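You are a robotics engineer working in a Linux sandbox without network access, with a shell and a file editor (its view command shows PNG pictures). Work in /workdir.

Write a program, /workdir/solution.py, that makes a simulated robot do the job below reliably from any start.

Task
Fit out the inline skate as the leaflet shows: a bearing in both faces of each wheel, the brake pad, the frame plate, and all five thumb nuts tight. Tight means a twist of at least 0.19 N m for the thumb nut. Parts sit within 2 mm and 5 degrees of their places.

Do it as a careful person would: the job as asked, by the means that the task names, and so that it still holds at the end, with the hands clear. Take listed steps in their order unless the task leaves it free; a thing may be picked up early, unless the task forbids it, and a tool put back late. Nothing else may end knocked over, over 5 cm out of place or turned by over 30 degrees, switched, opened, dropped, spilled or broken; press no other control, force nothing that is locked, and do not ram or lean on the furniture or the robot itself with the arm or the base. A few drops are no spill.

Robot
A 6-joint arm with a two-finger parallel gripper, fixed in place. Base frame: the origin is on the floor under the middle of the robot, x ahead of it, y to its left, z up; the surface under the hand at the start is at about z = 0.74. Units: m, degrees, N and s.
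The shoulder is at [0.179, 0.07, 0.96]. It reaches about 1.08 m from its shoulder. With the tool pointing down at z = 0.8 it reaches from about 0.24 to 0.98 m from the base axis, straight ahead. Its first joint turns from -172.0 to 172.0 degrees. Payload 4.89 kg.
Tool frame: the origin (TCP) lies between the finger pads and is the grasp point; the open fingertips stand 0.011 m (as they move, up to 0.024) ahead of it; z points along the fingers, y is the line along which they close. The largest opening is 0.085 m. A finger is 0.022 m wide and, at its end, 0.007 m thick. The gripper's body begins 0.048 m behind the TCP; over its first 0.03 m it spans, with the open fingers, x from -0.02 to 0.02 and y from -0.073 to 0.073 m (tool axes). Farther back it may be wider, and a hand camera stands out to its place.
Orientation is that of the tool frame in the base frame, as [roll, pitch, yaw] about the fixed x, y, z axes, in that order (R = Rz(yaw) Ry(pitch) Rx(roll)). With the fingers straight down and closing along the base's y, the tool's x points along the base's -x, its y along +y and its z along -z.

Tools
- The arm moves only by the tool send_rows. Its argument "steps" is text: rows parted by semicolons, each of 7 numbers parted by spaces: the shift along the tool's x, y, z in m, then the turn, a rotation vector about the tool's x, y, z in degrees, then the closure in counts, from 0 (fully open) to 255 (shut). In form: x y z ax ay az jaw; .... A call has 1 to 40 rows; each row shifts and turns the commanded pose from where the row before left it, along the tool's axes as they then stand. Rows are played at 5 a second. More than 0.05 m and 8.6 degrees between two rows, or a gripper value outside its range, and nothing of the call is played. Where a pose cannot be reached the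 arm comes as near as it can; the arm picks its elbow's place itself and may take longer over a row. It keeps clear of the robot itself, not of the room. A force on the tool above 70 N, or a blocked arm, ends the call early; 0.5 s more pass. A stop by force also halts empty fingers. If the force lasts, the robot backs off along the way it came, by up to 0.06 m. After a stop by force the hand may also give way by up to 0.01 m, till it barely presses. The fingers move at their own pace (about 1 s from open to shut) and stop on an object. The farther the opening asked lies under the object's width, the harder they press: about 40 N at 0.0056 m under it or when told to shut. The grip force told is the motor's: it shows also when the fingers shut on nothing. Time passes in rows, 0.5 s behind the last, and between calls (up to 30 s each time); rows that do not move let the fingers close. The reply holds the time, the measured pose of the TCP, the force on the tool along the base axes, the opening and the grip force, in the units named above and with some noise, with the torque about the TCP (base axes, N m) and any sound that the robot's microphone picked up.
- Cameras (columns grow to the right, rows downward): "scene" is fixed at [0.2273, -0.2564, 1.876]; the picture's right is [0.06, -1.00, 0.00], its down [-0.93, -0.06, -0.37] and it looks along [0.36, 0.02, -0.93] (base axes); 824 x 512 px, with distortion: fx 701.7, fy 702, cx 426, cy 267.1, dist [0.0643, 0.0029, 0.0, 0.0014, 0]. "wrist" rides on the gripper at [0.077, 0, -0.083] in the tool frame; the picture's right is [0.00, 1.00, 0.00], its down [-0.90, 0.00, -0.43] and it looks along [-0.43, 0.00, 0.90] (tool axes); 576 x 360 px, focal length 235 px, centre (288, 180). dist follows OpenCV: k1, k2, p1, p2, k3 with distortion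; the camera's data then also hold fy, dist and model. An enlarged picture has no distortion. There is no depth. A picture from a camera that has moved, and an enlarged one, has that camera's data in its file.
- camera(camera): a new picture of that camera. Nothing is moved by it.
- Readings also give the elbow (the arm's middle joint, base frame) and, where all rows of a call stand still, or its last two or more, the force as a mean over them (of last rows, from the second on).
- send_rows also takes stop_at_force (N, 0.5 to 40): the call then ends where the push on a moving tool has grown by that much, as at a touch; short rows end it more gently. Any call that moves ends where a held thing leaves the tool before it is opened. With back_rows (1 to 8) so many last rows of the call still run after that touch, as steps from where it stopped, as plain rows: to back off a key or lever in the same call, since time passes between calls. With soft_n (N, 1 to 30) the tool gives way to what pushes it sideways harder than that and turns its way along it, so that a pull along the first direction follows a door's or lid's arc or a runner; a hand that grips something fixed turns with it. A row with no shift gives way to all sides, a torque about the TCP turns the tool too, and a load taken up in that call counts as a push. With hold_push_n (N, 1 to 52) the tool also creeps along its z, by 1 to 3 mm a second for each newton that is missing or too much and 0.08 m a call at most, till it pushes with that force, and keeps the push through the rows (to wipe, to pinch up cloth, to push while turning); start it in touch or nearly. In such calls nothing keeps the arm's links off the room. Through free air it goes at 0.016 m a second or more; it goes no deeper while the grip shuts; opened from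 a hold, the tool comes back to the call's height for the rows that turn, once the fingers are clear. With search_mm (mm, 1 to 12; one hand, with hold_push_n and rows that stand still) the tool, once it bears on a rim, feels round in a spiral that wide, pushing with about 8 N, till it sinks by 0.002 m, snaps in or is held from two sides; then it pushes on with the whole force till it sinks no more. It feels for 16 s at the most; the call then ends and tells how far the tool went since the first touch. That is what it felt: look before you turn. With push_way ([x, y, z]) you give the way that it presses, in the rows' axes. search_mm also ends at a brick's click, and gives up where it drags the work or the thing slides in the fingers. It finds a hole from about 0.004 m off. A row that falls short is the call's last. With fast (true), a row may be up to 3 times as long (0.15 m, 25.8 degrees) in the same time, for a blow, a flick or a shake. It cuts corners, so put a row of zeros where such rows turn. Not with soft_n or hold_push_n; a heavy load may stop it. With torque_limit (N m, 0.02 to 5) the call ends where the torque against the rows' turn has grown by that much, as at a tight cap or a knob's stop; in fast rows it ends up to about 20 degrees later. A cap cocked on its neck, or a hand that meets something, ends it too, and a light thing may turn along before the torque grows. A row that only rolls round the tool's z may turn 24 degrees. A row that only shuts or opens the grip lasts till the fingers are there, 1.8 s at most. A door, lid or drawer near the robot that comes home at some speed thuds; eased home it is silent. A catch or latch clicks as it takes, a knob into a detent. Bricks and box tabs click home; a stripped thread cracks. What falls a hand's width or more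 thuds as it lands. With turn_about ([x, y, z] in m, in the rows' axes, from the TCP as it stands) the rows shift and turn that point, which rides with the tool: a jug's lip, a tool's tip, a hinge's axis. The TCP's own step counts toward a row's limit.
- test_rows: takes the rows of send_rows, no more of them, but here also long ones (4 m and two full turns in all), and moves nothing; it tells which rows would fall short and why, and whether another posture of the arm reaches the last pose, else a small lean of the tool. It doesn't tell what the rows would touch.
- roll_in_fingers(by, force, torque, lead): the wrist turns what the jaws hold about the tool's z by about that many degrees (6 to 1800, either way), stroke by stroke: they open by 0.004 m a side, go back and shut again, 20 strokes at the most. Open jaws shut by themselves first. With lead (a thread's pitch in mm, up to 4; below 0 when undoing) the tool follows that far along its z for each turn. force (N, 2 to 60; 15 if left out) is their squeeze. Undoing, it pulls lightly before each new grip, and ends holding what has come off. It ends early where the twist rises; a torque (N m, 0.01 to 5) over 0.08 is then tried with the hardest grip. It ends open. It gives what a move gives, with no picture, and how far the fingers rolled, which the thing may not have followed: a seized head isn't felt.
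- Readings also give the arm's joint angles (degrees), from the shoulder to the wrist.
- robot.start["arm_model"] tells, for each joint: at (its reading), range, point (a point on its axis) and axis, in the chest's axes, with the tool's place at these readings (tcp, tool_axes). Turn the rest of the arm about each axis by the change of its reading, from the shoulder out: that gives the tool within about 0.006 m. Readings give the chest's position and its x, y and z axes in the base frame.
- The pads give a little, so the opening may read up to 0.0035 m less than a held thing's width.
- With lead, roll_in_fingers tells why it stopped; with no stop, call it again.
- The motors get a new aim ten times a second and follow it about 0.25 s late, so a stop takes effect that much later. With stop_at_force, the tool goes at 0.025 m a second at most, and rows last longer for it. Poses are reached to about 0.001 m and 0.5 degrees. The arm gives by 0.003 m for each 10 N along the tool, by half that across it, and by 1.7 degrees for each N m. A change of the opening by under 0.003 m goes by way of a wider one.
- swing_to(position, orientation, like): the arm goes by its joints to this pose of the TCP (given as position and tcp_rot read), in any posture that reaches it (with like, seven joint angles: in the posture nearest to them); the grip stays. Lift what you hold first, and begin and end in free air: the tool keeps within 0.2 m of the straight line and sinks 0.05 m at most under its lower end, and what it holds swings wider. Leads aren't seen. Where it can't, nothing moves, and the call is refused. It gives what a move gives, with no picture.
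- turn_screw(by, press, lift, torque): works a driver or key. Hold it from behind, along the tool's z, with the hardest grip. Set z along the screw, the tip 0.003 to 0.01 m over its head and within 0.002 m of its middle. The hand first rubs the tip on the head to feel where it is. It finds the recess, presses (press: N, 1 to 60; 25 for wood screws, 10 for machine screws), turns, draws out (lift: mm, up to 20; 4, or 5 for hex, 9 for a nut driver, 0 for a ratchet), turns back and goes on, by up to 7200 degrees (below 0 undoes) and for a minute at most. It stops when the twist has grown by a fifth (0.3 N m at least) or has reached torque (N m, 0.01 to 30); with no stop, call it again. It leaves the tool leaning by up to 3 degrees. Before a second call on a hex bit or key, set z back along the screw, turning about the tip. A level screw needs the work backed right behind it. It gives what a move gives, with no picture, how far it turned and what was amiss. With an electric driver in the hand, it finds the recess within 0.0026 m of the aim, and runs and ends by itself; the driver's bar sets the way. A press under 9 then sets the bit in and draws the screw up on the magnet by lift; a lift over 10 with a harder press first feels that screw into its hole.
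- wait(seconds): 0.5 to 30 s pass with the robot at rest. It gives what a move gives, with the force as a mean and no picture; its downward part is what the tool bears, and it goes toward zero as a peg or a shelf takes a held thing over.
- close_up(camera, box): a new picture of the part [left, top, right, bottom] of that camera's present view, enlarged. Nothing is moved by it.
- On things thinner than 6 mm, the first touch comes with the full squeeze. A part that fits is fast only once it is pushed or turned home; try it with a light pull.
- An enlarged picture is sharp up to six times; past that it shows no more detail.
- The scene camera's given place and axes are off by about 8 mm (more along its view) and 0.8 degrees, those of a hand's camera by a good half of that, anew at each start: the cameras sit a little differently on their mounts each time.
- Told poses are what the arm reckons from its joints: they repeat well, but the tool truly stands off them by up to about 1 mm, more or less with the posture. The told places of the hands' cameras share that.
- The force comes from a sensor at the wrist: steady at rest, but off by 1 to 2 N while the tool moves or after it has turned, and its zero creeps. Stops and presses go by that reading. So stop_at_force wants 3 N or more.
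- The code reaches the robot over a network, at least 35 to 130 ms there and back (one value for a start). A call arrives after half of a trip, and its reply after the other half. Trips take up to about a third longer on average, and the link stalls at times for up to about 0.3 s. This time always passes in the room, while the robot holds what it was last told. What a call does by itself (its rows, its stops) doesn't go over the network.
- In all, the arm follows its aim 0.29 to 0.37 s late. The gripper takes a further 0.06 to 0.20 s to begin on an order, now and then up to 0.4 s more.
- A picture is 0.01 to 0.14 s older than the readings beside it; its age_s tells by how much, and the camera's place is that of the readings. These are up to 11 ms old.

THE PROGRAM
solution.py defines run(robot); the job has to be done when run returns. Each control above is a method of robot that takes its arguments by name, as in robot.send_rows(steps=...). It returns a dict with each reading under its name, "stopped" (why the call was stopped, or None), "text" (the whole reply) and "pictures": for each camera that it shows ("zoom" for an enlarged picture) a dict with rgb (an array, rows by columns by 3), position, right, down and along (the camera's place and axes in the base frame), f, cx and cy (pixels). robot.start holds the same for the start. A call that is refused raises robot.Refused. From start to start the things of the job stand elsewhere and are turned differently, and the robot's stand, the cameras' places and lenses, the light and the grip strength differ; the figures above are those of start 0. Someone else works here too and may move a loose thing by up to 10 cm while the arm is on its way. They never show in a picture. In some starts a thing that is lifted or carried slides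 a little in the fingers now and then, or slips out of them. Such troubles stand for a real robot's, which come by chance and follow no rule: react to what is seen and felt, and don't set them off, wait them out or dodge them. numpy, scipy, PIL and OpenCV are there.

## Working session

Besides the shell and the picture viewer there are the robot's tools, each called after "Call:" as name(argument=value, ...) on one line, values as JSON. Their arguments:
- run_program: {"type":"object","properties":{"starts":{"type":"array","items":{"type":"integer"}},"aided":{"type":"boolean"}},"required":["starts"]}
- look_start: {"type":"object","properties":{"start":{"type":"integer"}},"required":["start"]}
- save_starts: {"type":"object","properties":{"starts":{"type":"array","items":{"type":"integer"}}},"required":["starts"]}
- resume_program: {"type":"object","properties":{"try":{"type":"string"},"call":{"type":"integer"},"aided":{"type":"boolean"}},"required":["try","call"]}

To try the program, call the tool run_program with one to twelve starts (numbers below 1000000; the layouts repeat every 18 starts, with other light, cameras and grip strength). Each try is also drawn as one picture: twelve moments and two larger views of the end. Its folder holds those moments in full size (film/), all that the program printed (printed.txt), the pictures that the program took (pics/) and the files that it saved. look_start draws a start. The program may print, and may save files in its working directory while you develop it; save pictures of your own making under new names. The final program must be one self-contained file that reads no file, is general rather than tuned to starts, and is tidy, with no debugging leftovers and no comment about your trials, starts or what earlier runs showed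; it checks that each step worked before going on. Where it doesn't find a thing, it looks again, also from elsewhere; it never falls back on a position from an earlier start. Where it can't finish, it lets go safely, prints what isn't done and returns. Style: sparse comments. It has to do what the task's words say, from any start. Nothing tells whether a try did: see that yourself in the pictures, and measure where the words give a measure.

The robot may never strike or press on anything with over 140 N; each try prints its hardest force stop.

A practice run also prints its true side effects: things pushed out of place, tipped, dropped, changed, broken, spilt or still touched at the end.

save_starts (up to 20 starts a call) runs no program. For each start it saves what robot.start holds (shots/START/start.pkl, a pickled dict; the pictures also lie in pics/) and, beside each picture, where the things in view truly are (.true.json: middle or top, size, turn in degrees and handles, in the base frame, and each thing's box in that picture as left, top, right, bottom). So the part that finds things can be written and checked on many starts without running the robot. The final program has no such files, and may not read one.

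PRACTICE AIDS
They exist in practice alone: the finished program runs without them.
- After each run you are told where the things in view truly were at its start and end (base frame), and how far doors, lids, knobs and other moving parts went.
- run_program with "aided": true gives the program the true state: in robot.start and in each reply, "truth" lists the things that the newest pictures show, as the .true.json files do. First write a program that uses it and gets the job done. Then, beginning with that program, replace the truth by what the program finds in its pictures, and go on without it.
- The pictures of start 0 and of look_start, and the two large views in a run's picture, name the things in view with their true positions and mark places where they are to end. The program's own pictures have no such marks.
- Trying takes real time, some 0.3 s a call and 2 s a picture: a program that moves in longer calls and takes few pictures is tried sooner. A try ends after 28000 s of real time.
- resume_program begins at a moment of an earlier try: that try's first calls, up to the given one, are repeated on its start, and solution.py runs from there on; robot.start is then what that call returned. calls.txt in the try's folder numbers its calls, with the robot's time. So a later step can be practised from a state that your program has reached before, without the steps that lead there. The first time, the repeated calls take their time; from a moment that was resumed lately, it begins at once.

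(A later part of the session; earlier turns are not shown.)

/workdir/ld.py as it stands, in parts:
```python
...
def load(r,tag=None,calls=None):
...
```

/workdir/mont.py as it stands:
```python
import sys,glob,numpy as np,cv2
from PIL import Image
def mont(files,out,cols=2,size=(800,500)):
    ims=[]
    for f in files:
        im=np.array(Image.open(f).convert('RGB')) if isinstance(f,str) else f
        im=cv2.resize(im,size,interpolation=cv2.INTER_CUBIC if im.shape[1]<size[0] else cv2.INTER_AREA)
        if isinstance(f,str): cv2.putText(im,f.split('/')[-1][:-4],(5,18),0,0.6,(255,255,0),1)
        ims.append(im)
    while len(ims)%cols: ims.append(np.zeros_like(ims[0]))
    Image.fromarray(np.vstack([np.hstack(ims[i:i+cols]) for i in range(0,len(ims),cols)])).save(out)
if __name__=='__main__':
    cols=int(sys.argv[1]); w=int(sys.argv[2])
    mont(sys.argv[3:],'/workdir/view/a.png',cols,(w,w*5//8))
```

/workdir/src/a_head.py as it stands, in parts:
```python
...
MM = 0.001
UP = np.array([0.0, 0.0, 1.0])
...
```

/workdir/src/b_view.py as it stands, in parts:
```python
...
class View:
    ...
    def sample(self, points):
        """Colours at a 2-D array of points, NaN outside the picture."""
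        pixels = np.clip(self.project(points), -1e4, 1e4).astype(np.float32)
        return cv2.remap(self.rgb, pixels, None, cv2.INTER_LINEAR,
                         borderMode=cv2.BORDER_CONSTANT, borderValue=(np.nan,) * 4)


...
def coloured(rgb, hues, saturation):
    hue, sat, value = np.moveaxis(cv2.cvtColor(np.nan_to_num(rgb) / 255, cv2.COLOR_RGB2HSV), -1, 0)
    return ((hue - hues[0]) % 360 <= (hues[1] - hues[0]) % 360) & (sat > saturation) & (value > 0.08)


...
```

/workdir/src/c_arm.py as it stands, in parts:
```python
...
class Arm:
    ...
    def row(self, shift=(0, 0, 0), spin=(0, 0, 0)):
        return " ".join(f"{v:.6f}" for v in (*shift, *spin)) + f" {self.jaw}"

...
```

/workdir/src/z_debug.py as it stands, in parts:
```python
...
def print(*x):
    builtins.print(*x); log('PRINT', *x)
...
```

View /workdir/view/a.png

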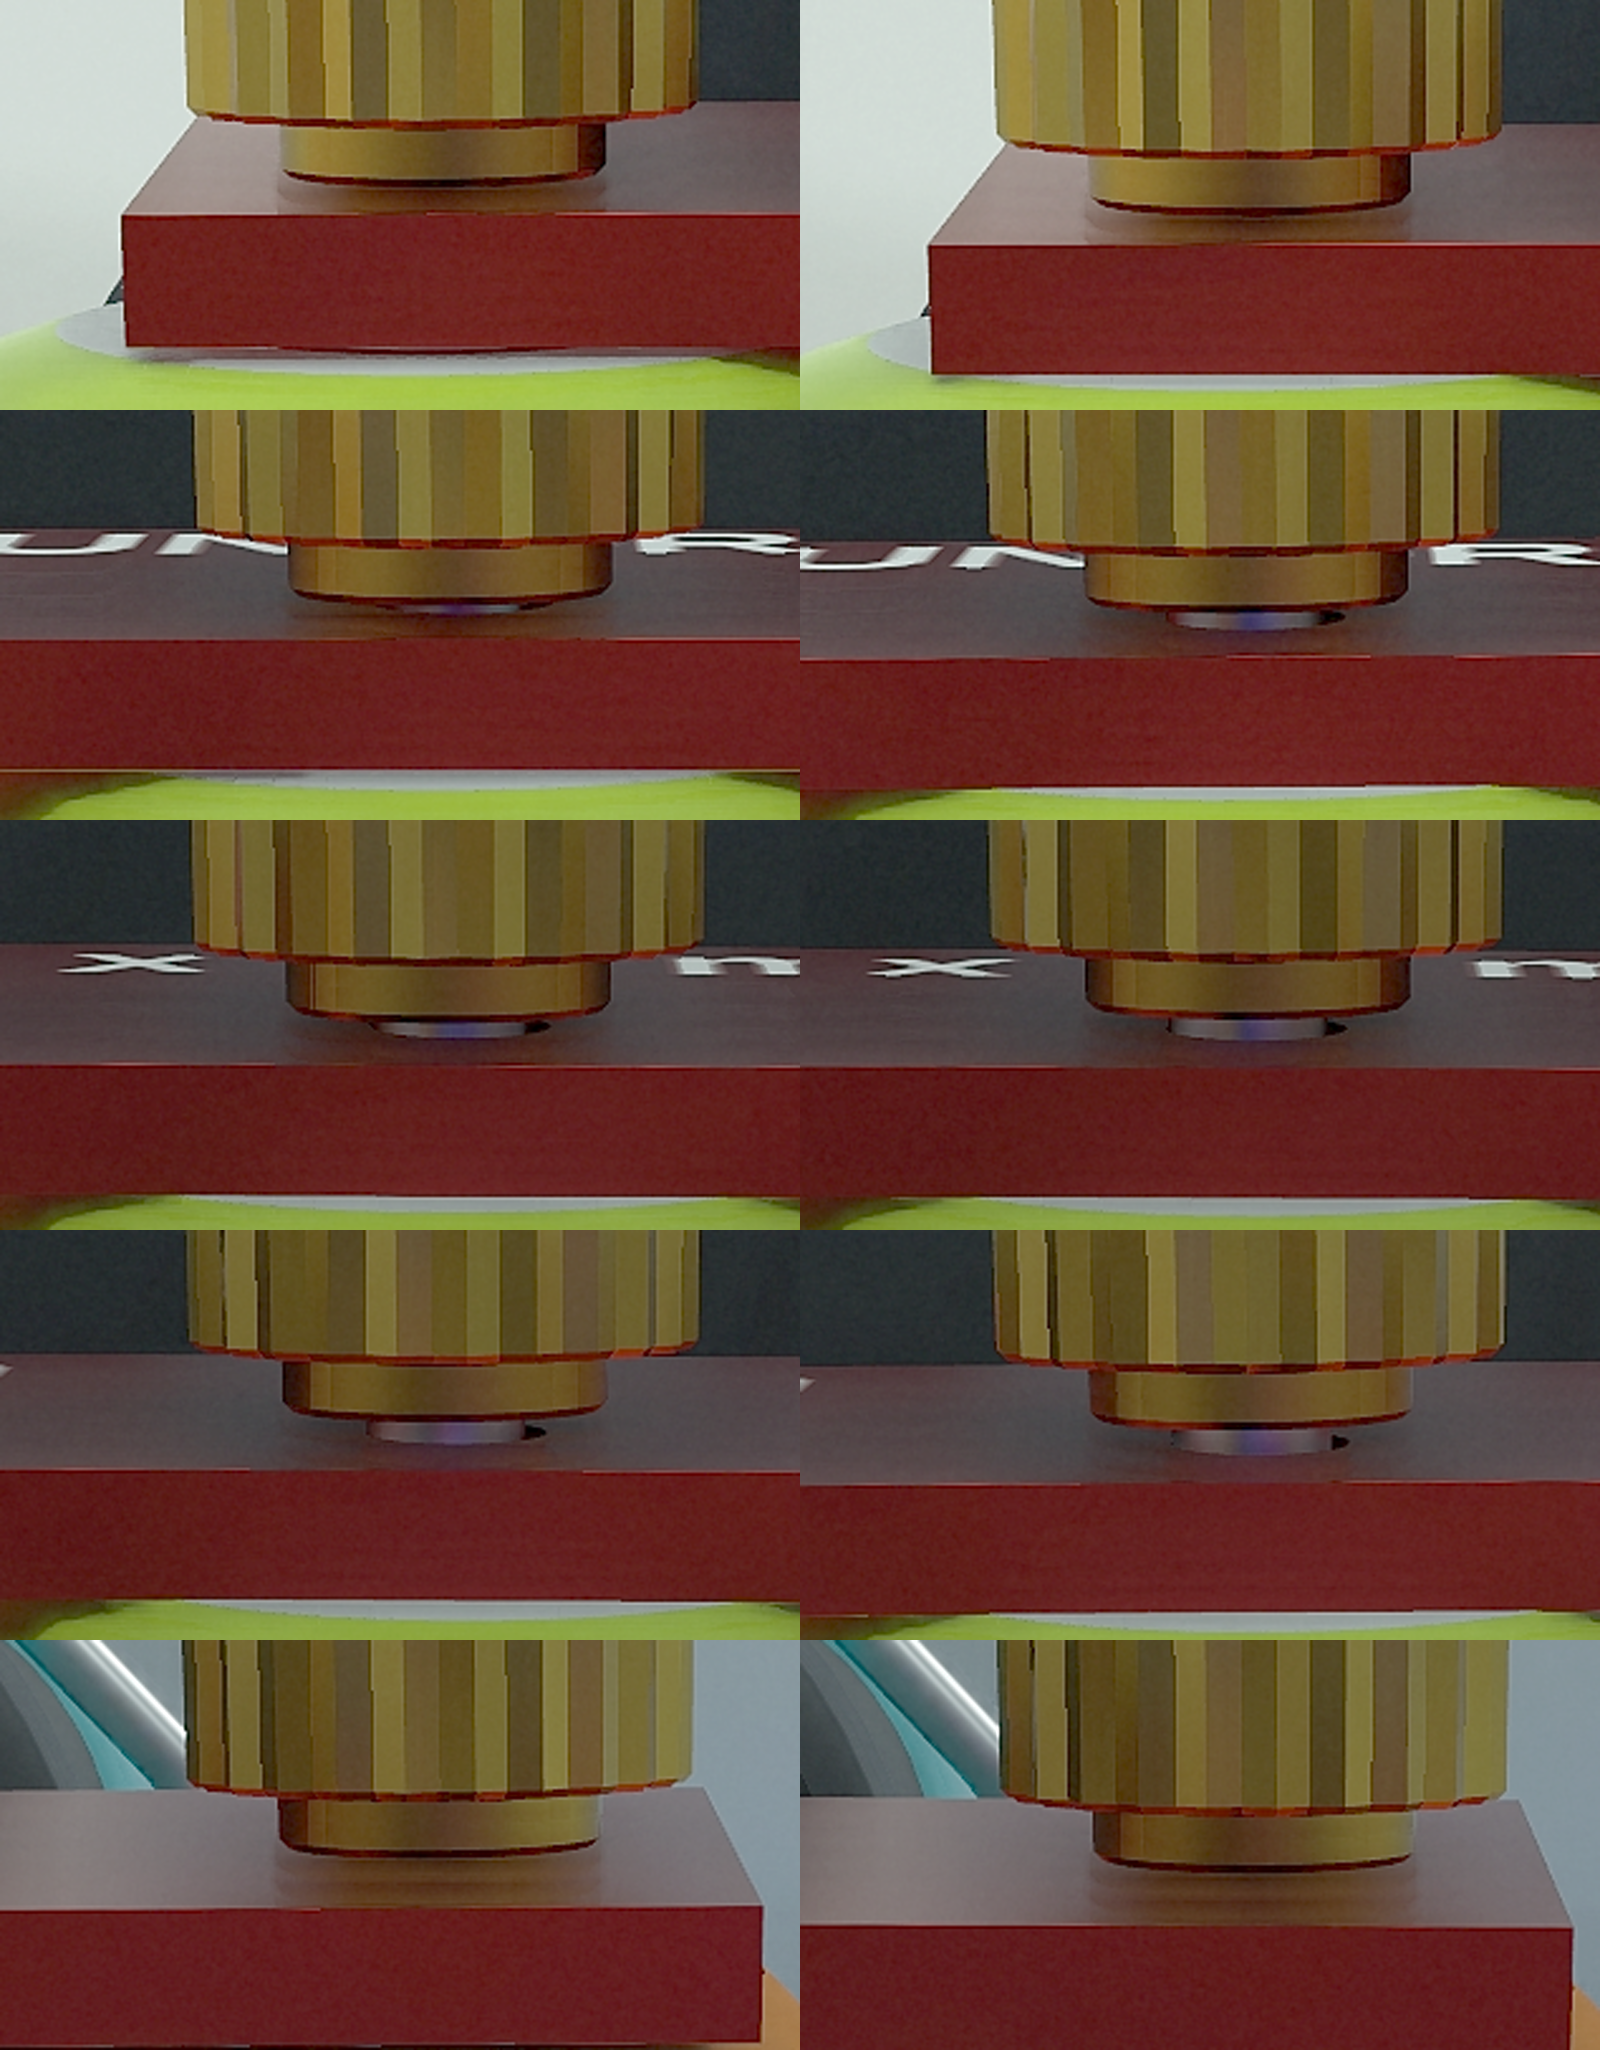

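```bash
cd /workdir && for s in 104 264 223 256 247; do echo "## $s"; sed -n '/===== plate/,/===== thumb nut 2/p' runs/040_start$s/log.txt | grep -E "feel top|plate on"; done; ls runs/040_start247 | head; ls runs/040_start247/pics | tail -5; ls start0/pics; ls runs | tail -40
```

```text
## 104
   plate on studs 0 0 [-0.06 -0.13 82.95] ([0.659, -0.157, 0.831], -90.0, 25, [0.817, 0.844])
   feel top [-28.5   2.    0. ] rise 0.4
   feel top [-90.5   2.    0. ] rise 0.2
   feel top [93.  2.  0.] rise 0.3
   feel top [-121.5    0.     0. ] rise 7.4
## 264
   plate on studs 0 0 [ 0.51 -0.45 83.69] ([0.659, -0.307, 0.831], -90.0, 25, [0.817, 0.845])
   feel top [-28.5   2.    0. ] rise 0.3
   feel top [-90.5   2.    0. ] rise 0.5
   feel top [93.  2.  0.] rise 0.4
   feel top [-121.5    0.     0. ] rise 7.6
## 223
   plate on studs 0 0 [ 0.1  -0.29 82.88] ([0.609, -0.258, 0.83], -90.0, 25, [0.817, 0.844])
   feel top [-28.5   2.    0. ] rise 0.3
   feel top [-90.5   2.    0. ] rise 0.6
   feel top [93.  2.  0.] rise 0.6
   feel top [-121.5    0.     0. ] rise 7.7
## 256
   plate on studs 0 0 [-0.15 -0.17 82.35] ([0.709, -0.107, 0.83], -90.0, 25, [0.817, 0.843])
   feel top [-28.5   2.    0. ] rise 0.4
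   feel top [-90.5   2.    0. ] rise 0.4
   feel top [93.  2.  0.] rise 0.4
   feel top [-121.5    0.     0. ] rise 7.6
## 247
   plate on studs 0 0 [ 0.71 -0.02 83.7 ] ([0.61, -0.158, 0.831], -90.0, 25, [0.818, 0.844])
   feel top [-28.5   2.    0. ] rise 0.3
   feel top [-90.5   2.    0. ] rise 0.4
   feel top [93.  2.  0.] rise 0.5
   feel top [-121.5    0.     0. ] rise 7.7
calls.txt
film
film.png
log.txt
pics
printed.txt
shots.pkl
solution.py
515_zoom.png
517_zoom.json
517_zoom.png
523_zoom.json
523_zoom.png
000_scene.json
000_scene.png
000_wrist.json
000_wrist.png
025_start21
025_start22
025_start53
026_start20
027_start53
028_start53
029_start20
029_start23
029_start24
029_start26
030_start53
031_start27
031_start28
031_start29
031_start30
031_start31
031_start33
031_start34
031_start40
032_start31
032_start41
032_start42
032_start49
033_start100
033_start101
033_start102
033_start103
033_start104
033_start105
033_start106
033_start107
040_start104
040_start223
040_start231
040_start238
040_start247
040_start256
040_start264
040_start304
041_start100
```

```bash
cd /workdir && ls shots/200 shots/200/pics; python3 -c "
import json,glob
for f in glob.glob('shots/200/pics/*scene*true.json'):
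    for t in json.load(open(f)): print(t)
" | cut -c1-420 | tail -14
```

```text
shots/200:
pics
start.pkl

shots/200/pics:
000_scene.json
000_scene.png
000_scene.true.json
000_wrist.json
000_wrist.png
000_wrist.true.json
time_s
things
```

```bash
cd /workdir && python3 -c "
import json,glob
for f in glob.glob('shots/200/pics/*scene*true.json'):
    for t in json.load(open(f))['things']: print(t)
" | cut -c1-420 | tail -14; grep -h "truth\|outer" runs/040_start247/log.txt | tail -3 | cut -c1-200; ls runs/041_start100/film runs/033_start101/film
```

```text
{'name': 'ball bearing', 'centre': [0.621, 0.191, 0.76], 'size': [0.022, 0.021, 0.007], 'yaw': -79.0, 'tilt': 0, 'foot_top_z': [0.757, 0.764], 'box': [347, 208, 359, 217]}
{'name': 'ball bearing', 'centre': [0.632, 0.136, 0.76], 'size': [0.022, 0.021, 0.007], 'yaw': -79.0, 'tilt': 0, 'foot_top_z': [0.757, 0.764], 'box': [366, 220, 378, 229]}
{'name': 'ball bearing', 'centre': [0.676, 0.202, 0.76], 'size': [0.022, 0.021, 0.007], 'yaw': -79.0, 'tilt': 0, 'foot_top_z': [0.757, 0.764], 'box': [369, 196, 380, 205]}
{'name': 'ball bearing', 'centre': [0.687, 0.147, 0.76], 'size': [0.022, 0.021, 0.007], 'yaw': -79.0, 'tilt': 0, 'foot_top_z': [0.757, 0.764], 'box': [388, 207, 399, 216]}
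{'name': 'ball bearing', 'centre': [0.731, 0.212, 0.76], 'size': [0.022, 0.021, 0.007], 'yaw': -79.0, 'tilt': 0, 'foot_top_z': [0.757, 0.764], 'box': [389, 185, 400, 194]}
{'name': 'ball bearing', 'centre': [0.742, 0.157, 0.76], 'size': [0.022, 0.021, 0.007], 'yaw': -79.0, 'tilt': 0, 'foot_top_z': [0.757, 0.764], 'box': [409, 195, 419, 205]}
{'name': 'skate wheel', 'centre': [0.5, 0.317, 0.751], 'size': [0.058, 0.058, 0.022], 'yaw': 96.0, 'tilt': 0, 'foot_top_z': [0.74, 0.762], 'box': [253, 196, 283, 218]}
{'name': 'skate wheel', 'centre': [0.614, 0.35, 0.751], 'size': [0.058, 0.058, 0.022], 'yaw': -78.0, 'tilt': 0, 'foot_top_z': [0.74, 0.762], 'box': [298, 172, 327, 192]}
{'name': 'skate wheel', 'centre': [0.705, 0.332, 0.751], 'size': [0.058, 0.058, 0.022], 'yaw': -43.0, 'tilt': 0, 'foot_top_z': [0.74, 0.762], 'box': [341, 162, 368, 182]}
{'name': 'skate wheel', 'centre': [0.876, 0.307, 0.751], 'size': [0.058, 0.058, 0.022], 'yaw': 89.0, 'tilt': 0, 'foot_top_z': [0.74, 0.762], 'box': [414, 144, 431, 162]}
{'name': 'brake pad', 'centre': [0.737, -0.519, 0.751], 'size': [0.038, 0.036, 0.022], 'yaw': 20.0, 'tilt': 0, 'foot_top_z': [0.74, 0.762], 'box': [678, 424, 713, 455]}
{'name': 'outer frame plate', 'centre': [0.636, -0.328, 0.755], 'size': [0.272, 0.05, 0.006], 'yaw': -5.0, 'tilt': 0, 'foot_top_z': [0.752, 0.758], 'box': [452, 334, 624, 434]}
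{'name': 'thumb nut', 'centre': [0.509, -0.184, 0.747], 'size': [0.025, 0.025, 0.014], 'yaw': -37.0, 'tilt': 0, 'foot_top_z': [0.74, 0.754], 'box': [405, 351, 422, 368]}
{'name': 'thumb nut', 'centre': [0.592, -0.452, 0.747], 'size': [0.025, 0.025, 0.014], 'yaw': -48.0, 'tilt': 0, 'foot_top_z': [0.74, 0.754], 'box': [570, 448, 590, 469]}
runs/033_start101/film:
00_0s.png
01_47s.png
02_104s.png
03_195s.png
04_312s.png
05_483s.png
06_702s.png
07_891s.png
08_1129s.png
09_1549s.png
10_2018s.png
11_2462s.png

runs/041_start100/film:
00_0s.png
01_51s.png
02_109s.png
03_218s.png
04_348s.png
05_537s.png
06_744s.png
07_997s.png
08_1326s.png
09_1935s.png
10_2377s.png
11_2835s.png
```

View /workdir/runs/041_start100/film.png

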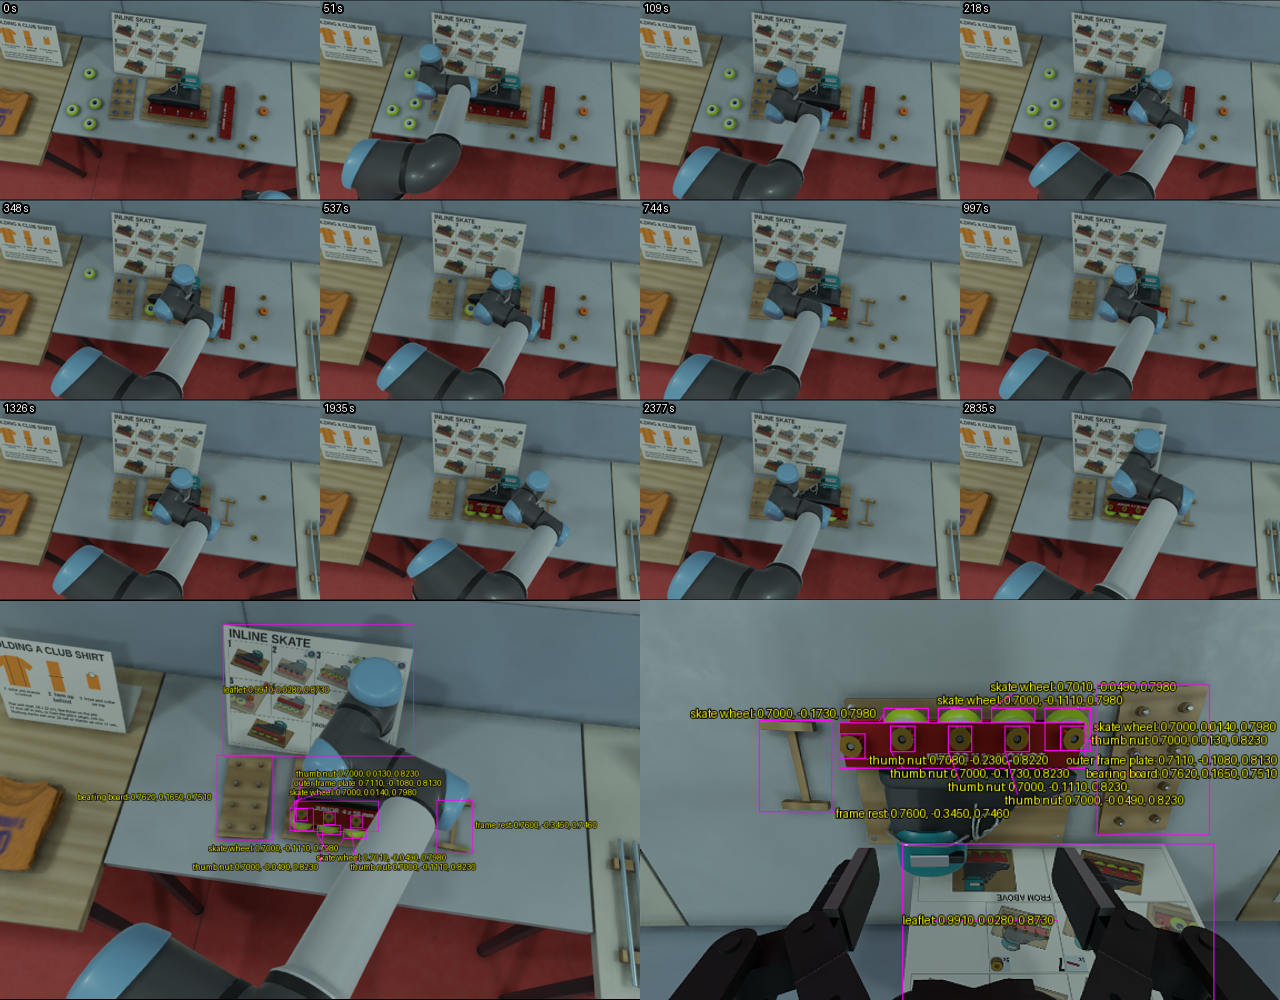

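```bash
cd /workdir && for r in 040_start247 040_start264 032_start31 032_start41 032_start42 032_start49 031_start27 031_start28 031_start33; do echo "## $r"; awk '/^=====/{n=$2" "$3} /feel top/{printf "%s:%s  ", substr(n,1,7), $NF} END{print ""}' runs/$r/log.txt; done; for s in 100 101 102 103 105 106 107; do grep -o "outer frame plate middle[^;]*\|thumb nut middle[^;]*" runs/033_start$s/printed.txt 2>/dev/null | tail -6 | tr '\n' ' '; done; ls runs/033_start101
```

```text
## 040_start247
lower b:0.2  lower b:0.4  lower b:0.2  lower b:0.3  wheel 1:-0.1  wheel 2:-0.1  wheel 3:-0.0  wheel 4:0.1  upper b:0.2  upper b:0.2  upper b:0.0  upper b:0.2  brake p:0.1  plate 3:0.3  plate 3:0.4  plate 3:0.5  thumb n:7.7  thumb n:7.9  thumb n:7.7  thumb n:7.9  thumb n:7.0  
## 040_start264
lower b:0.1  lower b:0.3  lower b:-0.0  lower b:0.2  wheel 1:-0.4  wheel 2:-0.1  wheel 3:-0.0  wheel 4:-0.2  upper b:0.3  upper b:0.2  upper b:0.3  upper b:0.2  brake p:0.0  plate 3:0.3  plate 3:0.5  plate 3:0.4  thumb n:7.6  thumb n:7.8  thumb n:7.6  thumb n:7.6  thumb n:7.0  
## 032_start31
lower b:-0.1  lower b:0.2  lower b:0.0  lower b:0.3  wheel 1:-0.1  wheel 2:-0.1  wheel 3:-0.2  wheel 4:-0.1  upper b:0.2  upper b:0.3  upper b:0.1  upper b:0.3  brake p:0.4  plate 3:0.3  plate 3:0.3  plate 3:0.4  thumb n:8.0  thumb n:0.3  thumb n:7.9  thumb n:0.2  thumb n:7.6  thumb n:0.1  thumb n:7.6  thumb n:0.3  thumb n:7.1  thumb n:-0.8  check n:0.2  check n:0.2  check n:0.2  check n:0.0  check n:-0.7  
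## 032_start41
lower b:0.1  lower b:0.2  lower b:-0.0  lower b:-0.0  wheel 1:-0.3  wheel 2:-0.5  wheel 3:-0.3  wheel 4:-0.2  upper b:0.2  upper b:0.1  upper b:-0.0  upper b:0.2  brake p:0.3  plate 4:0.3  plate 4:0.3  plate 4:0.5  thumb n:7.8  thumb n:0.3  thumb n:7.5  thumb n:0.1  thumb n:7.7  thumb n:-0.0  thumb n:7.7  thumb n:0.2  thumb n:6.9  thumb n:-0.8  check n:0.2  check n:0.2  check n:0.1  check n:0.3  check n:-0.6  
## 032_start42
lower b:0.0  lower b:0.2  lower b:0.1  lower b:0.1  wheel 1:-0.1  wheel 2:-0.3  wheel 3:0.0  wheel 4:-0.3  upper b:0.3  upper b:0.3  upper b:0.2  upper b:0.4  brake p:-0.1  plate 3:0.5  plate 3:0.3  plate 3:0.4  thumb n:7.5  thumb n:0.1  thumb n:7.7  thumb n:0.3  thumb n:7.7  thumb n:0.4  thumb n:7.7  thumb n:0.3  thumb n:7.0  thumb n:-0.7  check n:0.2  check n:0.2  check n:0.2  check n:0.2  check n:-0.8  
## 032_start49
lower b:0.2  lower b:0.2  lower b:0.2  lower b:-0.0  wheel 1:-0.1  wheel 2:-0.2  wheel 3:-0.2  wheel 4:-0.1  upper b:0.1  upper b:0.1  upper b:0.0  upper b:0.2  brake p:0.2  plate 3:0.5  plate 3:0.4  plate 3:0.4  thumb n:7.8  thumb n:0.1  thumb n:7.7  thumb n:0.3  thumb n:7.7  thumb n:0.2  thumb n:7.8  thumb n:0.1  thumb n:6.9  thumb n:-0.7  check n:0.1  check n:0.3  check n:0.1  check n:0.3  check n:-0.8  
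## 031_start27
lower b:0.2  lower b:0.2  lower b:0.3  lower b:0.2  wheel 1:-0.1  wheel 2:0.1  wheel 3:-0.1  wheel 4:-0.0  upper b:0.3  upper b:0.3  upper b:0.3  upper b:0.3  brake p:0.3  plate 3:0.7  plate 3:0.6  plate 3:0.5  thumb n:8.3  thumb n:0.4  thumb n:7.8  thumb n:0.4  thumb n:7.8  thumb n:0.2  thumb n:7.8  thumb n:0.4  thumb n:7.1  thumb n:-0.7  try thu:-0.0  try thu:-0.1  try thu:0.4  try thu:0.2  try thu:0.5  try thu:-0.7  
## 031_start28
lower b:0.1  lower b:0.2  lower b:-0.1  lower b:0.0  wheel 1:-0.4  wheel 2:-0.3  wheel 3:-0.1  wheel 4:-0.5  upper b:-0.2  upper b:0.0  upper b:-0.1  upper b:0.0  brake p:0.2  plate 4:0.3  plate 4:0.1  plate 4:0.2  thumb n:7.5  thumb n:0.1  thumb n:7.5  thumb n:-0.1  thumb n:7.6  thumb n:0.2  thumb n:7.6  thumb n:0.2  thumb n:6.7  thumb n:-1.0  try thu:0.0  try thu:-0.3  try thu:-0.4  try thu:0.0  try thu:0.1  try thu:-0.9  
## 031_start33
lower b:0.4  lower b:0.4  lower b:0.4  lower b:0.4  wheel 1:-0.1  wheel 2:0.0  wheel 3:-0.1  wheel 4:-0.3  upper b:0.5  upper b:0.6  upper b:0.3  upper b:0.3  brake p:0.4  plate 3:0.8  plate 3:0.7  plate 3:0.5  thumb n:7.9  thumb n:0.5  thumb n:7.8  thumb n:0.4  thumb n:7.9  thumb n:0.4  thumb n:8.0  thumb n:0.7  thumb n:7.0  thumb n:-0.5  thumb n:-0.5  try thu:0.5  try thu:0.4  try thu:0.2  try thu:0.2  try thu:-0.5  
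calls.txt
film
film.png
pics
printed.txt
solution.py
```

```bash
cd /workdir && grep -il "crack\|sound\|click" runs/04*/log.txt runs/03[12]*/log.txt; grep -h -o "\['[^]]*'\]" runs/041_start100/log.txt | cut -c1-150 | sort | uniq -c | sort -rn | head; sed -n '/pass 0 thumb nut 1/,/pass 0 thumb nut 2/p' runs/041_start100/log.txt | cut -c1-200 | head -120
```

```text
     11 ['stopped in row 6: force; ']
      3 ['stopped in row 5: force; ']
      2 ['stopped in row 7: force; ']
      1 ['fingers rolled: 161.0', 'strokes: 4', 'stopped: the twist at the wrist rose to the torque asked for']
===== pass 0 thumb nut 1
       58 2002.1 w2019 grip/tighten/nut_test 3  [ 721.4 -108.3 1020.7] yaw 0 lag 0.2 F [0.3, -0.3, -0.7] op 0.037 0.1 
       59 2004.5 w2021 travel/tighten/nut_test 8  [700.8  12.6 862.8] yaw 0 lag 0.6 F [0.2, 0.3, -0.4] op 0.037 0.1 
       60 2006.0 w2022 settle_at/tighten/nut_test 4  [701.1  12.6 859.1] yaw 0 lag 0.6 F [-0.2, 0.6, 0.2] op 0.037 0.1 
       61 2007.6 w2024 settle_at/tighten/nut_test 4  [701.2  12.6 859.1] yaw 0 lag 0.7 F [-0.1, 0.3, 0.0] op 0.037 0.0 
       62 2009.1 w2025 settle_at/tighten/nut_test 4  [700.8  13.1 859.7] yaw -0 lag 1.0 F [-0.2, 0.4, -0.5] op 0.037 0.1 
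       63 2010.7 w2026 settle_at/tighten/nut_test 4  [701.   12.6 858.5] yaw 0 lag 0.9 F [-0.3, 0.6, -0.6] op 0.037 0.0 
       64 2012.2 w2027 tighten/nut_test 4 {'stop_at_force': 6} [700.   12.2 843.8] yaw 0 lag 1.2 F [-0.3, 0.2, 0.8] op 0.037 0.1 
       65 2014.0 w2028 spin/tighten/tighten/nut_test 5  [700.   12.2 843.8] yaw -80 lag 81.6 F [-1.3, 0.8, 0.6] op 0.037 0.0 
       66 2015.1 w2029 spin/tighten/tighten/nut_test 2  [700.   12.2 843.8] yaw -60 lag 20.1 F [-0.9, 0.0, 0.6] op 0.037 0.0 
       67 2016.3 w2030 spin/tighten/tighten/nut_test 2  [700.   12.2 843.7] yaw -41 lag 19.9 F [-0.3, 0.3, 0.2] op 0.037 0.0 
       68 2017.4 w2031 spin/tighten/tighten/nut_test 2  [699.9  12.2 843.7] yaw -20 lag 20.2 F [-0.1, 0.3, 0.3] op 0.037 0.1 
       69 2018.6 w2032 spin/tighten/tighten/nut_test 2  [699.9  12.2 843.7] yaw -0 lag 20.1 F [0.8, 0.1, 0.4] op 0.037 0.1 
       70 2019.7 w2033 spin/tighten/tighten/nut_test 2  [699.9  12.2 843.7] yaw 20 lag 20.1 F [0.4, -0.9, 0.8] op 0.037 0.0 
       71 2020.9 w2034 spin/tighten/tighten/nut_test 2  [700.   12.2 843.7] yaw 40 lag 19.9 F [0.8, -0.5, 0.1] op 0.037 0.0 
       72 2022.6 w2039 grip/tighten/tighten/nut_test 3  [699.6  12.9 843.6] yaw 40 lag 1.0 F [-1.0, 2.0, 0.5] op 0.024 22.6 
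       73 2023.6 w2043 spin/tighten/tighten/nut_test 1  [699.6  12.9 843.6] yaw 37 lag 3.3 F [-0.1, -0.4, 0.6] op 0.024 22.9 
       74 2024.5 w2046 spin/tighten/tighten/nut_test 1  [699.6  13.  843.6] yaw 34 lag 3.0 F [0.5, -0.7, 0.8] op 0.025 22.8 
       75 2025.5 w2050 spin/tighten/tighten/nut_test 1  [699.5  13.1 843.5] yaw 31 lag 3.5 F [-0.2, -0.2, 0.4] op 0.025 22.7 
       76 2026.4 w2054 spin/tighten/tighten/nut_test 1  [699.5  13.1 843.5] yaw 28 lag 2.8 F [0.8, -0.6, 0.2] op 0.025 22.8 
       77 2027.4 w2057 spin/tighten/tighten/nut_test 1  [699.3  13.  843.5] yaw 25 lag 3.5 F [-0.5, 1.5, 0.5] op 0.025 23.2 
       78 2028.3 w2061 spin/tighten/tighten/nut_test 1  [699.8  13.3 843.5] yaw 22 lag 3.5 F [-1.5, 0.0, 0.6] op 0.025 23.2 
       79 2029.3 w2064 spin/tighten/tighten/nut_test 1  [699.6  13.2 843.5] yaw 19 lag 3.2 F [-1.8, 1.9, 0.6] op 0.025 23.2 
       80 2030.2 w2067 spin/tighten/tighten/nut_test 1  [699.4  13.3 843.5] yaw 16 lag 3.3 F [-1.7, 3.0, 0.2] op 0.024 22.7 
       81 2031.2 w2070 spin/tighten/tighten/nut_test 1  [699.3  13.3 843.5] yaw 13 lag 3.0 F [-1.2, 2.6, 0.0] op 0.024 22.4 
       82 2032.1 w2073 spin/tighten/tighten/nut_test 1  [699.8  13.5 843.6] yaw 10 lag 3.2 F [-0.7, 2.1, 0.4] op 0.024 22.4 
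       83 2033.1 w2077 spin/tighten/tighten/nut_test 1  [699.7  13.5 843.6] yaw 7 lag 3.1 F [-1.4, 2.2, 0.4] op 0.024 23.0 
       84 2034.0 w2080 spin/tighten/tighten/nut_test 1  [699.7  13.5 843.6] yaw 4 lag 3.2 F [-1.1, 2.4, 0.2] op 0.025 23.0 
       85 2035.0 w2083 spin/tighten/tighten/nut_test 1  [699.9  13.6 843.5] yaw 1 lag 3.5 F [-0.5, 2.5, -0.1] op 0.025 22.7 
       86 2035.9 w2086 spin/tighten/tighten/nut_test 1  [700.   13.6 843.5] yaw -2 lag 2.8 F [-1.0, 3.1, 0.5] op 0.025 22.8 
       87 2036.9 w2089 spin/tighten/tighten/nut_test 1  [700.2  13.6 843.5] yaw -5 lag 3.2 F [-0.2, 2.7, 0.5] op 0.025 22.6 
       88 2037.8 w2093 spin/tighten/tighten/nut_test 1  [700.3  13.6 843.5] yaw -8 lag 3.2 F [1.7, 2.8, 0.9] op 0.025 22.9 
       89 2038.8 w2096 spin/tighten/tighten/nut_test 1  [700.1  13.6 843.5] yaw -11 lag 3.3 F [-1.5, 3.8, 0.2] op 0.025 22.8 
       90 2039.7 w2100 spin/tighten/tighten/nut_test 1  [700.3  13.7 843.4] yaw -14 lag 3.4 F [-1.1, 3.3, 0.3] op 0.025 22.9 
       91 2040.7 w2104 spin/tighten/tighten/nut_test 1  [699.9  13.7 843.4] yaw -17 lag 3.5 F [0.2, 4.0, 0.3] op 0.024 22.3 
       92 2041.6 w2108 spin/tighten/tighten/nut_test 1  [700.   13.7 843.4] yaw -20 lag 3.0 F [-1.4, 3.1, 0.7] op 0.024 22.9 
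       93 2042.6 w2112 spin/tighten/tighten/nut_test 1  [700.1  13.8 843.4] yaw -23 lag 3.2 F [-1.3, 3.1, 0.8] op 0.024 23.1 
       94 2043.5 w2116 spin/tighten/tighten/nut_test 1  [700.1  13.8 843.4] yaw -26 lag 3.0 F [-0.7, 2.7, 0.3] op 0.024 23.0 
       95 2044.5 w2120 spin/tighten/tighten/nut_test 1  [700.2  13.8 843.4] yaw -30 lag 3.2 F [-1.0, 2.7, 0.8] op 0.024 22.4 
       96 2045.5 w2124 spin/tighten/tighten/nut_test 1  [700.2  13.8 843.4] yaw -32 lag 2.6 F [-1.1, 2.9, 0.8] op 0.024 22.6 
       97 2046.4 w2128 spin/tighten/tighten/nut_test 1  [700.2  13.8 843.4] yaw -35 lag 3.1 F [-0.3, 2.4, 1.4] op 0.024 22.9 
       98 2047.3 w2132 spin/tighten/tighten/nut_test 1  [700.2  13.8 843.4] yaw -38 lag 3.1 F [-0.9, 3.1, 0.7] op 0.024 23.2 
       99 2048.3 w2137 spin/tighten/tighten/nut_test 1  [700.3  13.8 843.4] yaw -41 lag 3.2 F [-1.4, 3.4, 0.3] op 0.024 22.9 
       100 2049.2 w2140 spin/tighten/tighten/nut_test 1  [700.3  13.8 843.4] yaw -44 lag 3.0 F [-1.6, 3.7, 0.7] op 0.024 22.6 
       101 2050.2 w2144 spin/tighten/tighten/nut_test 1  [700.3  13.8 843.3] yaw -48 lag 3.2 F [-1.0, 3.1, 0.5] op 0.024 22.7 
       102 2051.2 w2148 spin/tighten/tighten/nut_test 1  [700.3  13.9 843.3] yaw -50 lag 3.0 F [-1.3, 2.8, 0.7] op 0.024 22.4 
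       103 2052.1 w2152 spin/tighten/tighten/nut_test 1  [700.3  13.9 843.3] yaw -53 lag 3.0 F [2.5, 3.5, 0.6] op 0.024 23.1 
       104 2053.1 w2156 spin/tighten/tighten/nut_test 1  [700.3  13.9 843.3] yaw -56 lag 3.1 F [2.3, 3.7, 0.6] op 0.024 22.6 
       105 2054.0 w2160 spin/tighten/tighten/nut_test 1  [700.3  13.8 843.3] yaw -59 lag 2.6 F [2.5, 3.8, 0.4] op 0.024 23.3 
       106 2056.2 w2164 grip/tighten/tighten/nut_test 3  [700.3  13.9 843.3] yaw -59 lag 0.2 F [-0.4, 0.3, 0.6] op 0.038 0.0 
TWIST [ 0.26  0.21  0.17  0.14  0.09  0.08  0.05  0.01  0.1   0.19  0.24  0.22  0.16  0.16  0.14  0.06  0.04  0.03 -0.01  0.02  0.03  0.05  0.02  0.04  0.03  0.05  0.04  0.03  0.04  0.03  0.04  0.05  
       107 2057.1 w2165 spin/tighten/tighten/nut_test 1  [700.3  13.9 843.4] yaw -59 lag 0.2 F [-0.8, 0.2, 0.3] op 0.038 0.0 
       108 2059.1 w2166 back_off/tighten/nut_test 6  [699.9  12.9 873.6] yaw -60 lag 1.6 F [-0.6, 0.3, 0.3] op 0.038 0.1 
       109 2062.0 w2168 feel_top/tighten/nut_test 11  [700.7  12.6 879.1] yaw 0 lag 0.4 F [0.3, 0.2, 0.3] op 0.0 18.5 
       110 2064.0 w2170 feel_top/tighten/nut_test 6 {'stop_at_force': 5} [701.1  12.5 858. ] yaw 0 lag 0.9 F [-0.1, -0.2, 0.3] op 0.0 18.6 
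       111 2065.8 w2174 feel_top/tighten/nut_test 7 {'stop_at_force': 5} [700.9  12.6 854.7] yaw 0 lag 6.4 F [0.1, 0.8, 0.0] op 0.0 19.4 ['stopped in row 6: force; ']
   feel top [-121.5    0.     0. ] rise 1.0
       112 2067.6 w2176 feel_top/tighten/nut_test 5  [700.7  12.7 879.5] yaw 0 lag 0.5 F [-0.3, -0.6, -0.5] op 0.0 18.1 
       113 2069.5 w2177 grip/tighten/nut_test 3  [700.7  12.7 879.5] yaw 0 lag 0.0 F [-0.4, -0.4, -0.6] op 0.037 0.1 
       114 2071.1 w2178 travel/tighten/nut_test 4  [700.8  12.8 864. ] yaw 0 lag 0.4 F [-0.1, -0.4, -0.2] op 0.037 0.0 
       115 2072.6 w2179 settle_at/tighten/nut_test 4  [700.5  12.9 860.2] yaw -0 lag 0.6 F [0.0, 0.2, 0.3] op 0.037 0.0 
       116 2074.2 w2180 settle_at/tighten/nut_test 4  [700.5  12.9 860.2] yaw -0 lag 0.6 F [-0.3, 0.1, 0.2] op 0.037 0.0 
       117 2075.7 w2181 settle_at/tighten/nut_test 4  [700.5  12.8 860.2] yaw 0 lag 0.7 F [0.1, 0.0, 0.1] op 0.037 0.1 
       118 2077.3 w2182 settle_at/tighten/nut_test 4  [702.   12.6 860.7] yaw -0 lag 1.6 F [-0.2, 0.0, -0.2] op 0.037 0.1 
       119 2079.0 w2183 tighten/nut_test 5 {'stop_at_force': 6} [700.9  12.7 843.9] yaw -0 lag 0.6 F [-0.5, -0.2, 0.4] op 0.037 0.1 
       120 2105.1 w2243 roll/tighten/nut_test 0 roll [700.8  13.6 843.6] yaw 2 lag 0.0 F [0.0, 0.1, -0.2] op 0.037 0.1 ['fingers rolled: 161.0', 'strokes: 4', 'stopped: the twist at the wrist rose to 
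       121 2106.8 w2245 spin/tighten/tighten/nut_test 5  [700.8  13.6 843.6] yaw -80 lag 82.5 F [-1.1, -0.1, 0.3] op 0.037 0.0 
       122 2107.9 w2245 spin/tighten/tighten/nut_test 2  [700.7  13.6 843.5] yaw -60 lag 20.1 F [-0.9, 0.7, 0.1] op 0.037 0.0 
       123 2109.1 w2246 spin/tighten/tighten/nut_test 2  [700.7  13.7 843.6] yaw -40 lag 20.0 F [-0.7, 0.2, -0.1] op 0.037 0.1 
       124 2110.2 w2247 spin/tighten/tighten/nut_test 2  [700.7  13.7 843.5] yaw -20 lag 20.1 F [-0.3, 0.3, 0.2] op 0.037 0.0 
       125 2111.4 w2248 spin/tighten/tighten/nut_test 2  [700.6  13.7 843.5] yaw -0 lag 20.0 F [0.5, -0.4, 0.1] op 0.037 0.0 
       126 2112.6 w2249 spin/tighten/tighten/nut_test 2  [700.6  13.7 843.4] yaw 20 lag 20.3 F [0.3, -0.5, -0.3] op 0.037 0.2 
       127 2113.9 w2250 spin/tighten/tighten/nut_test 2  [700.6  13.7 843.4] yaw 40 lag 19.8 F [0.9, -0.6, 0.0] op 0.037 0.1 
       128 2115.7 w2254 grip/tighten/tighten/nut_test 3  [700.7  13.7 843.4] yaw 40 lag 0.1 F [0.7, -0.2, 0.0] op 0.024 22.4 
       129 2116.6 w2257 spin/tighten/tighten/nut_test 1  [700.7  13.7 843.4] yaw 37 lag 2.7 F [0.7, -1.3, 0.1] op 0.024 22.9 
       130 2117.6 w2260 spin/tighten/tighten/nut_test 1  [700.8  13.8 843.4] yaw 34 lag 2.7 F [0.8, -0.7, 0.1] op 0.024 23.4 
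       131 2118.5 w2263 spin/tighten/tighten/nut_test 1  [700.8  13.8 843.4] yaw 31 lag 3.3 F [1.5, -0.6, -0.2] op 0.025 22.4 
       132 2119.5 w2267 spin/tighten/tighten/nut_test 1  [700.8  13.8 843.4] yaw 28 lag 3.2 F [0.7, -0.9, 0.1] op 0.025 23.0 
       133 2120.4 w2270 spin/tighten/tighten/nut_test 1  [700.8  13.7 843.3] yaw 25 lag 2.9 F [0.3, -0.6, 0.1] op 0.025 22.6 
       134 2121.4 w2274 spin/tighten/tighten/nut_test 1  [700.8  13.7 843.3] yaw 22 lag 3.1 F [0.4, -0.6, 0.1] op 0.025 23.0 
       135 2122.3 w2278 spin/tighten/tighten/nut_test 1  [700.9  13.7 843.3] yaw 19 lag 3.1 F [0.6, -0.4, -0.3] op 0.025 22.7 
       136 2123.3 w2281 spin/tighten/tighten/nut_test 1  [700.9  13.7 843.3] yaw 16 lag 3.2 F [0.5, -0.4, 0.1] op 0.025 23.0 
       137 2124.2 w2285 spin/tighten/tighten/nut_test 1  [700.9  13.6 843.3] yaw 13 lag 3.2 F [0.4, -0.4, 0.2] op 0.024 22.8 
       138 2125.2 w2288 spin/tighten/tighten/nut_test 1  [700.9  13.6 843.3] yaw 10 lag 2.7 F [0.1, -0.6, 0.7] op 0.024 22.7 
       139 2126.1 w2292 spin/tighten/tighten/nut_test 1  [700.9  13.6 843.3] yaw 7 lag 2.9 F [0.4, -1.1, 0.2] op 0.024 22.7 
       140 2127.1 w2296 spin/tighten/tighten/nut_test 1  [700.8  13.5 843.3] yaw 4 lag 2.8 F [-0.2, -0.4, -0.1] op 0.024 23.1 
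       141 2128.8 w2299 grip/tighten/tighten/nut_test 3  [700.8  13.6 843.3] yaw 4 lag 0.6 F [0.0, -0.7, -0.1] op 0.037 0.0 
TWIST [0.22 0.27 0.23 0.2  0.18 0.12 0.11 0.07 0.01 0.09 0.19 0.26] idle [-0.    0.   -0.01] here 0.00 open 0.00
       142 2129.8 w2300 spin/tighten/tighten/nut_test 1  [700.8  13.6 843.3] yaw 4 lag 0.6 F [0.0, -0.8, -0.5] op 0.037 0.2 
       143 2131.7 w2301 back_off/tighten/nut_test 6  [700.8  13.7 873.4] yaw 4 lag 0.2 F [0.0, -0.5, 0.1] op 0.037 0.0 
       144 2133.3 w2302 feel_top/tighten/nut_test 4  [700.8  13.  879.1] yaw -0 lag 0.6 F [-0.4, 0.3, 0.3] op 0.0 18.7 
       145 2135.2 w2304 feel_top/tighten/nut_test 6 {'stop_at_force': 5} [700.9  13.  857.4] yaw -0 lag 0.9 F [0.7, -0.5, 0.0] op 0.0 18.5 
       146 2136.8 w2307 feel_top/tighten/nut_test 7 {'stop_at_force': 5} [700.9  12.9 854.4] yaw -0 lag 6.1 F [-0.2, 0.0, 0.4] op 0.0 18.2 ['stopped in row 5: force; ']
   feel top [-121.5    0.     0. ] rise 0.7
       147 2138.5 w2310 feel_top/tighten/nut_test 5  [700.8  13.3 879. ] yaw 0 lag 0.9 F [-0.5, 0.6, -0.2] op 0.0 19.2 
       148 2141.1 w2312 travel/state/nut_test 9  [642.3  12.3 832.6] yaw 0 lag 0.8 F [-0.1, -1.4, -0.9] op 0.085 0.1 
       150 2142.9 w2314 travel/state/nut_test 5  [641.6 -49.2 832.5] yaw -0 lag 0.6 F [-0.7, -0.9, -1.0] op 0.085 0.1 
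       152 2144.8 w2316 travel/state/nut_test 5  [ 642.1 -111.5  832.8] yaw 0 lag 0.7 F [-0.9, -1.1, -0.7] op 0.085 0.0 
       154 2146.6 w2319 travel/state/nut_test 5  [ 642.2 -172.6  832. ] yaw -0 lag 1.1 F [-0.3, -1.2, -0.8] op 0.085 0.0 
       156 2148.4 w2321 travel/state/nut_test 5  [ 650.  -230.4  832.8] yaw -0 lag 0.5 F [-0.7, -1.4, -0.6] op 0.085 0.1 
       158 2151.1 w2324 travel/state/nut_test 9  [ 720.5 -107.7 1019.8] yaw -0 lag 1.5 F [-0.1, 0.2, -0.3] op 0.085 0.0 
STATE [('outer', -0.108, -90.0, 2, [0.808, 0.817]), ('thumb', -0.173, 81.0, 0, [0.816, 0.83]), ('thumb', 0.013, -157.0, 0, [0.816, 0.83])]
===== pass 0 thumb nut 2
```

```bash
cd /workdir && python3 - <<'E'
from ld import *
V=[v for v in load('041_start100','state') if v.target is not None]
for k,v in enumerate(V):
    t=v.target; out=[]
    def prof(dx,dy):
        z=np.arange(-16,18,0.05)*MM
        P=t+np.array([dx,0,0])*MM+np.array([0,1,0])*np.array(dy)[None,:,None]*MM+z[:,None,None]*UP
        return z/MM+78, np.nanmean(v.sample(P),1)
    # nut offset sideways
    ys=np.arange(-25,25,.1); row=v.sample((t+[0,0,6*MM]+ys[:,None]*MM*np.array([0,1,0]))[None])[0]
    m=coloured(row[None],(30,70),.45)[0]; y0=(ys[m].min()+ys[m].max())/2
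    def edge(z,c,lo,hi,sign):
        g=np.gradient(ndimage.gaussian_filter1d(c,2))*sign; g[(z<lo)|(z>hi)]=0; return z[np.nanargmax(g)]
    z,c=prof(-12.2,y0+np.linspace(-3,3,13)); y=c[:,1]-c[:,2]
    top=edge(z,y,86,96,-1)
    z,c=prof(-14,y0+np.linspace(-12,12,25)); red=c[:,0]/(c[:,1]+c[:,2]+5)
    ptop=edge(z,red,72,78,-1); pbot=edge(z,red,64,72,1)
    print(v.call,k%5+1,'y0 %.1f nut top %.2f  plate near top %.2f bottom %.2f'%(y0,top,ptop,pbot), 'cam', (v.origin-t)/MM)
E
```

```text
47 1 y0 2.9 nut top 88.65  plate near top 74.55 bottom 68.95 cam [-170.2    1.4   11.6]
49 2 y0 3.0 nut top 88.80  plate near top 74.40 bottom 68.80 cam [-172.    -0.2   11.6]
51 3 y0 2.7 nut top 88.80  plate near top 74.10 bottom 68.50 cam [-171.5    0.4   12.9]
53 4 y0 2.4 nut top 88.75  plate near top 73.75 bottom 68.25 cam [-171.1   -0.1   11.6]
55 5 y0 2.8 nut top 87.95  plate near top 72.90 bottom 67.05 cam [-172.2    0.7   11. ]
149 1 y0 2.9 nut top 88.30  plate near top 74.15 bottom 68.55 cam [-171.2   -0.4   11.6]
151 2 y0 2.7 nut top 88.95  plate near top 74.10 bottom 68.55 cam [-172.2   -0.1   11.7]
153 3 y0 2.7 nut top 88.75  plate near top 73.70 bottom 68.20 cam [-171.5   -0.5   11.8]
155 4 y0 2.7 nut top 88.80  plate near top 73.60 bottom 68.10 cam [-171.5    0.3   11.3]
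157 5 y0 2.5 nut top 87.80  plate near top 72.65 bottom 66.80 cam [-171.8   -0.4   12.3]
671 1 y0 2.9 nut top 88.30  plate near top 74.20 bottom 68.60 cam [-172.6   -0.1   12.8]
673 2 y0 2.9 nut top 88.50  plate near top 73.70 bottom 68.15 cam [-171.5   -0.5   11.7]
675 3 y0 2.8 nut top 88.75  plate near top 73.70 bottom 68.15 cam [-171.3   -0.3   11.7]
677 4 y0 2.6 nut top 88.75  plate near top 73.50 bottom 68.00 cam [-171.9    1.2   12. ]
679 5 y0 2.7 nut top 87.65  plate near top 72.50 bottom 66.65 cam [-171.8    0.    11.6]
```

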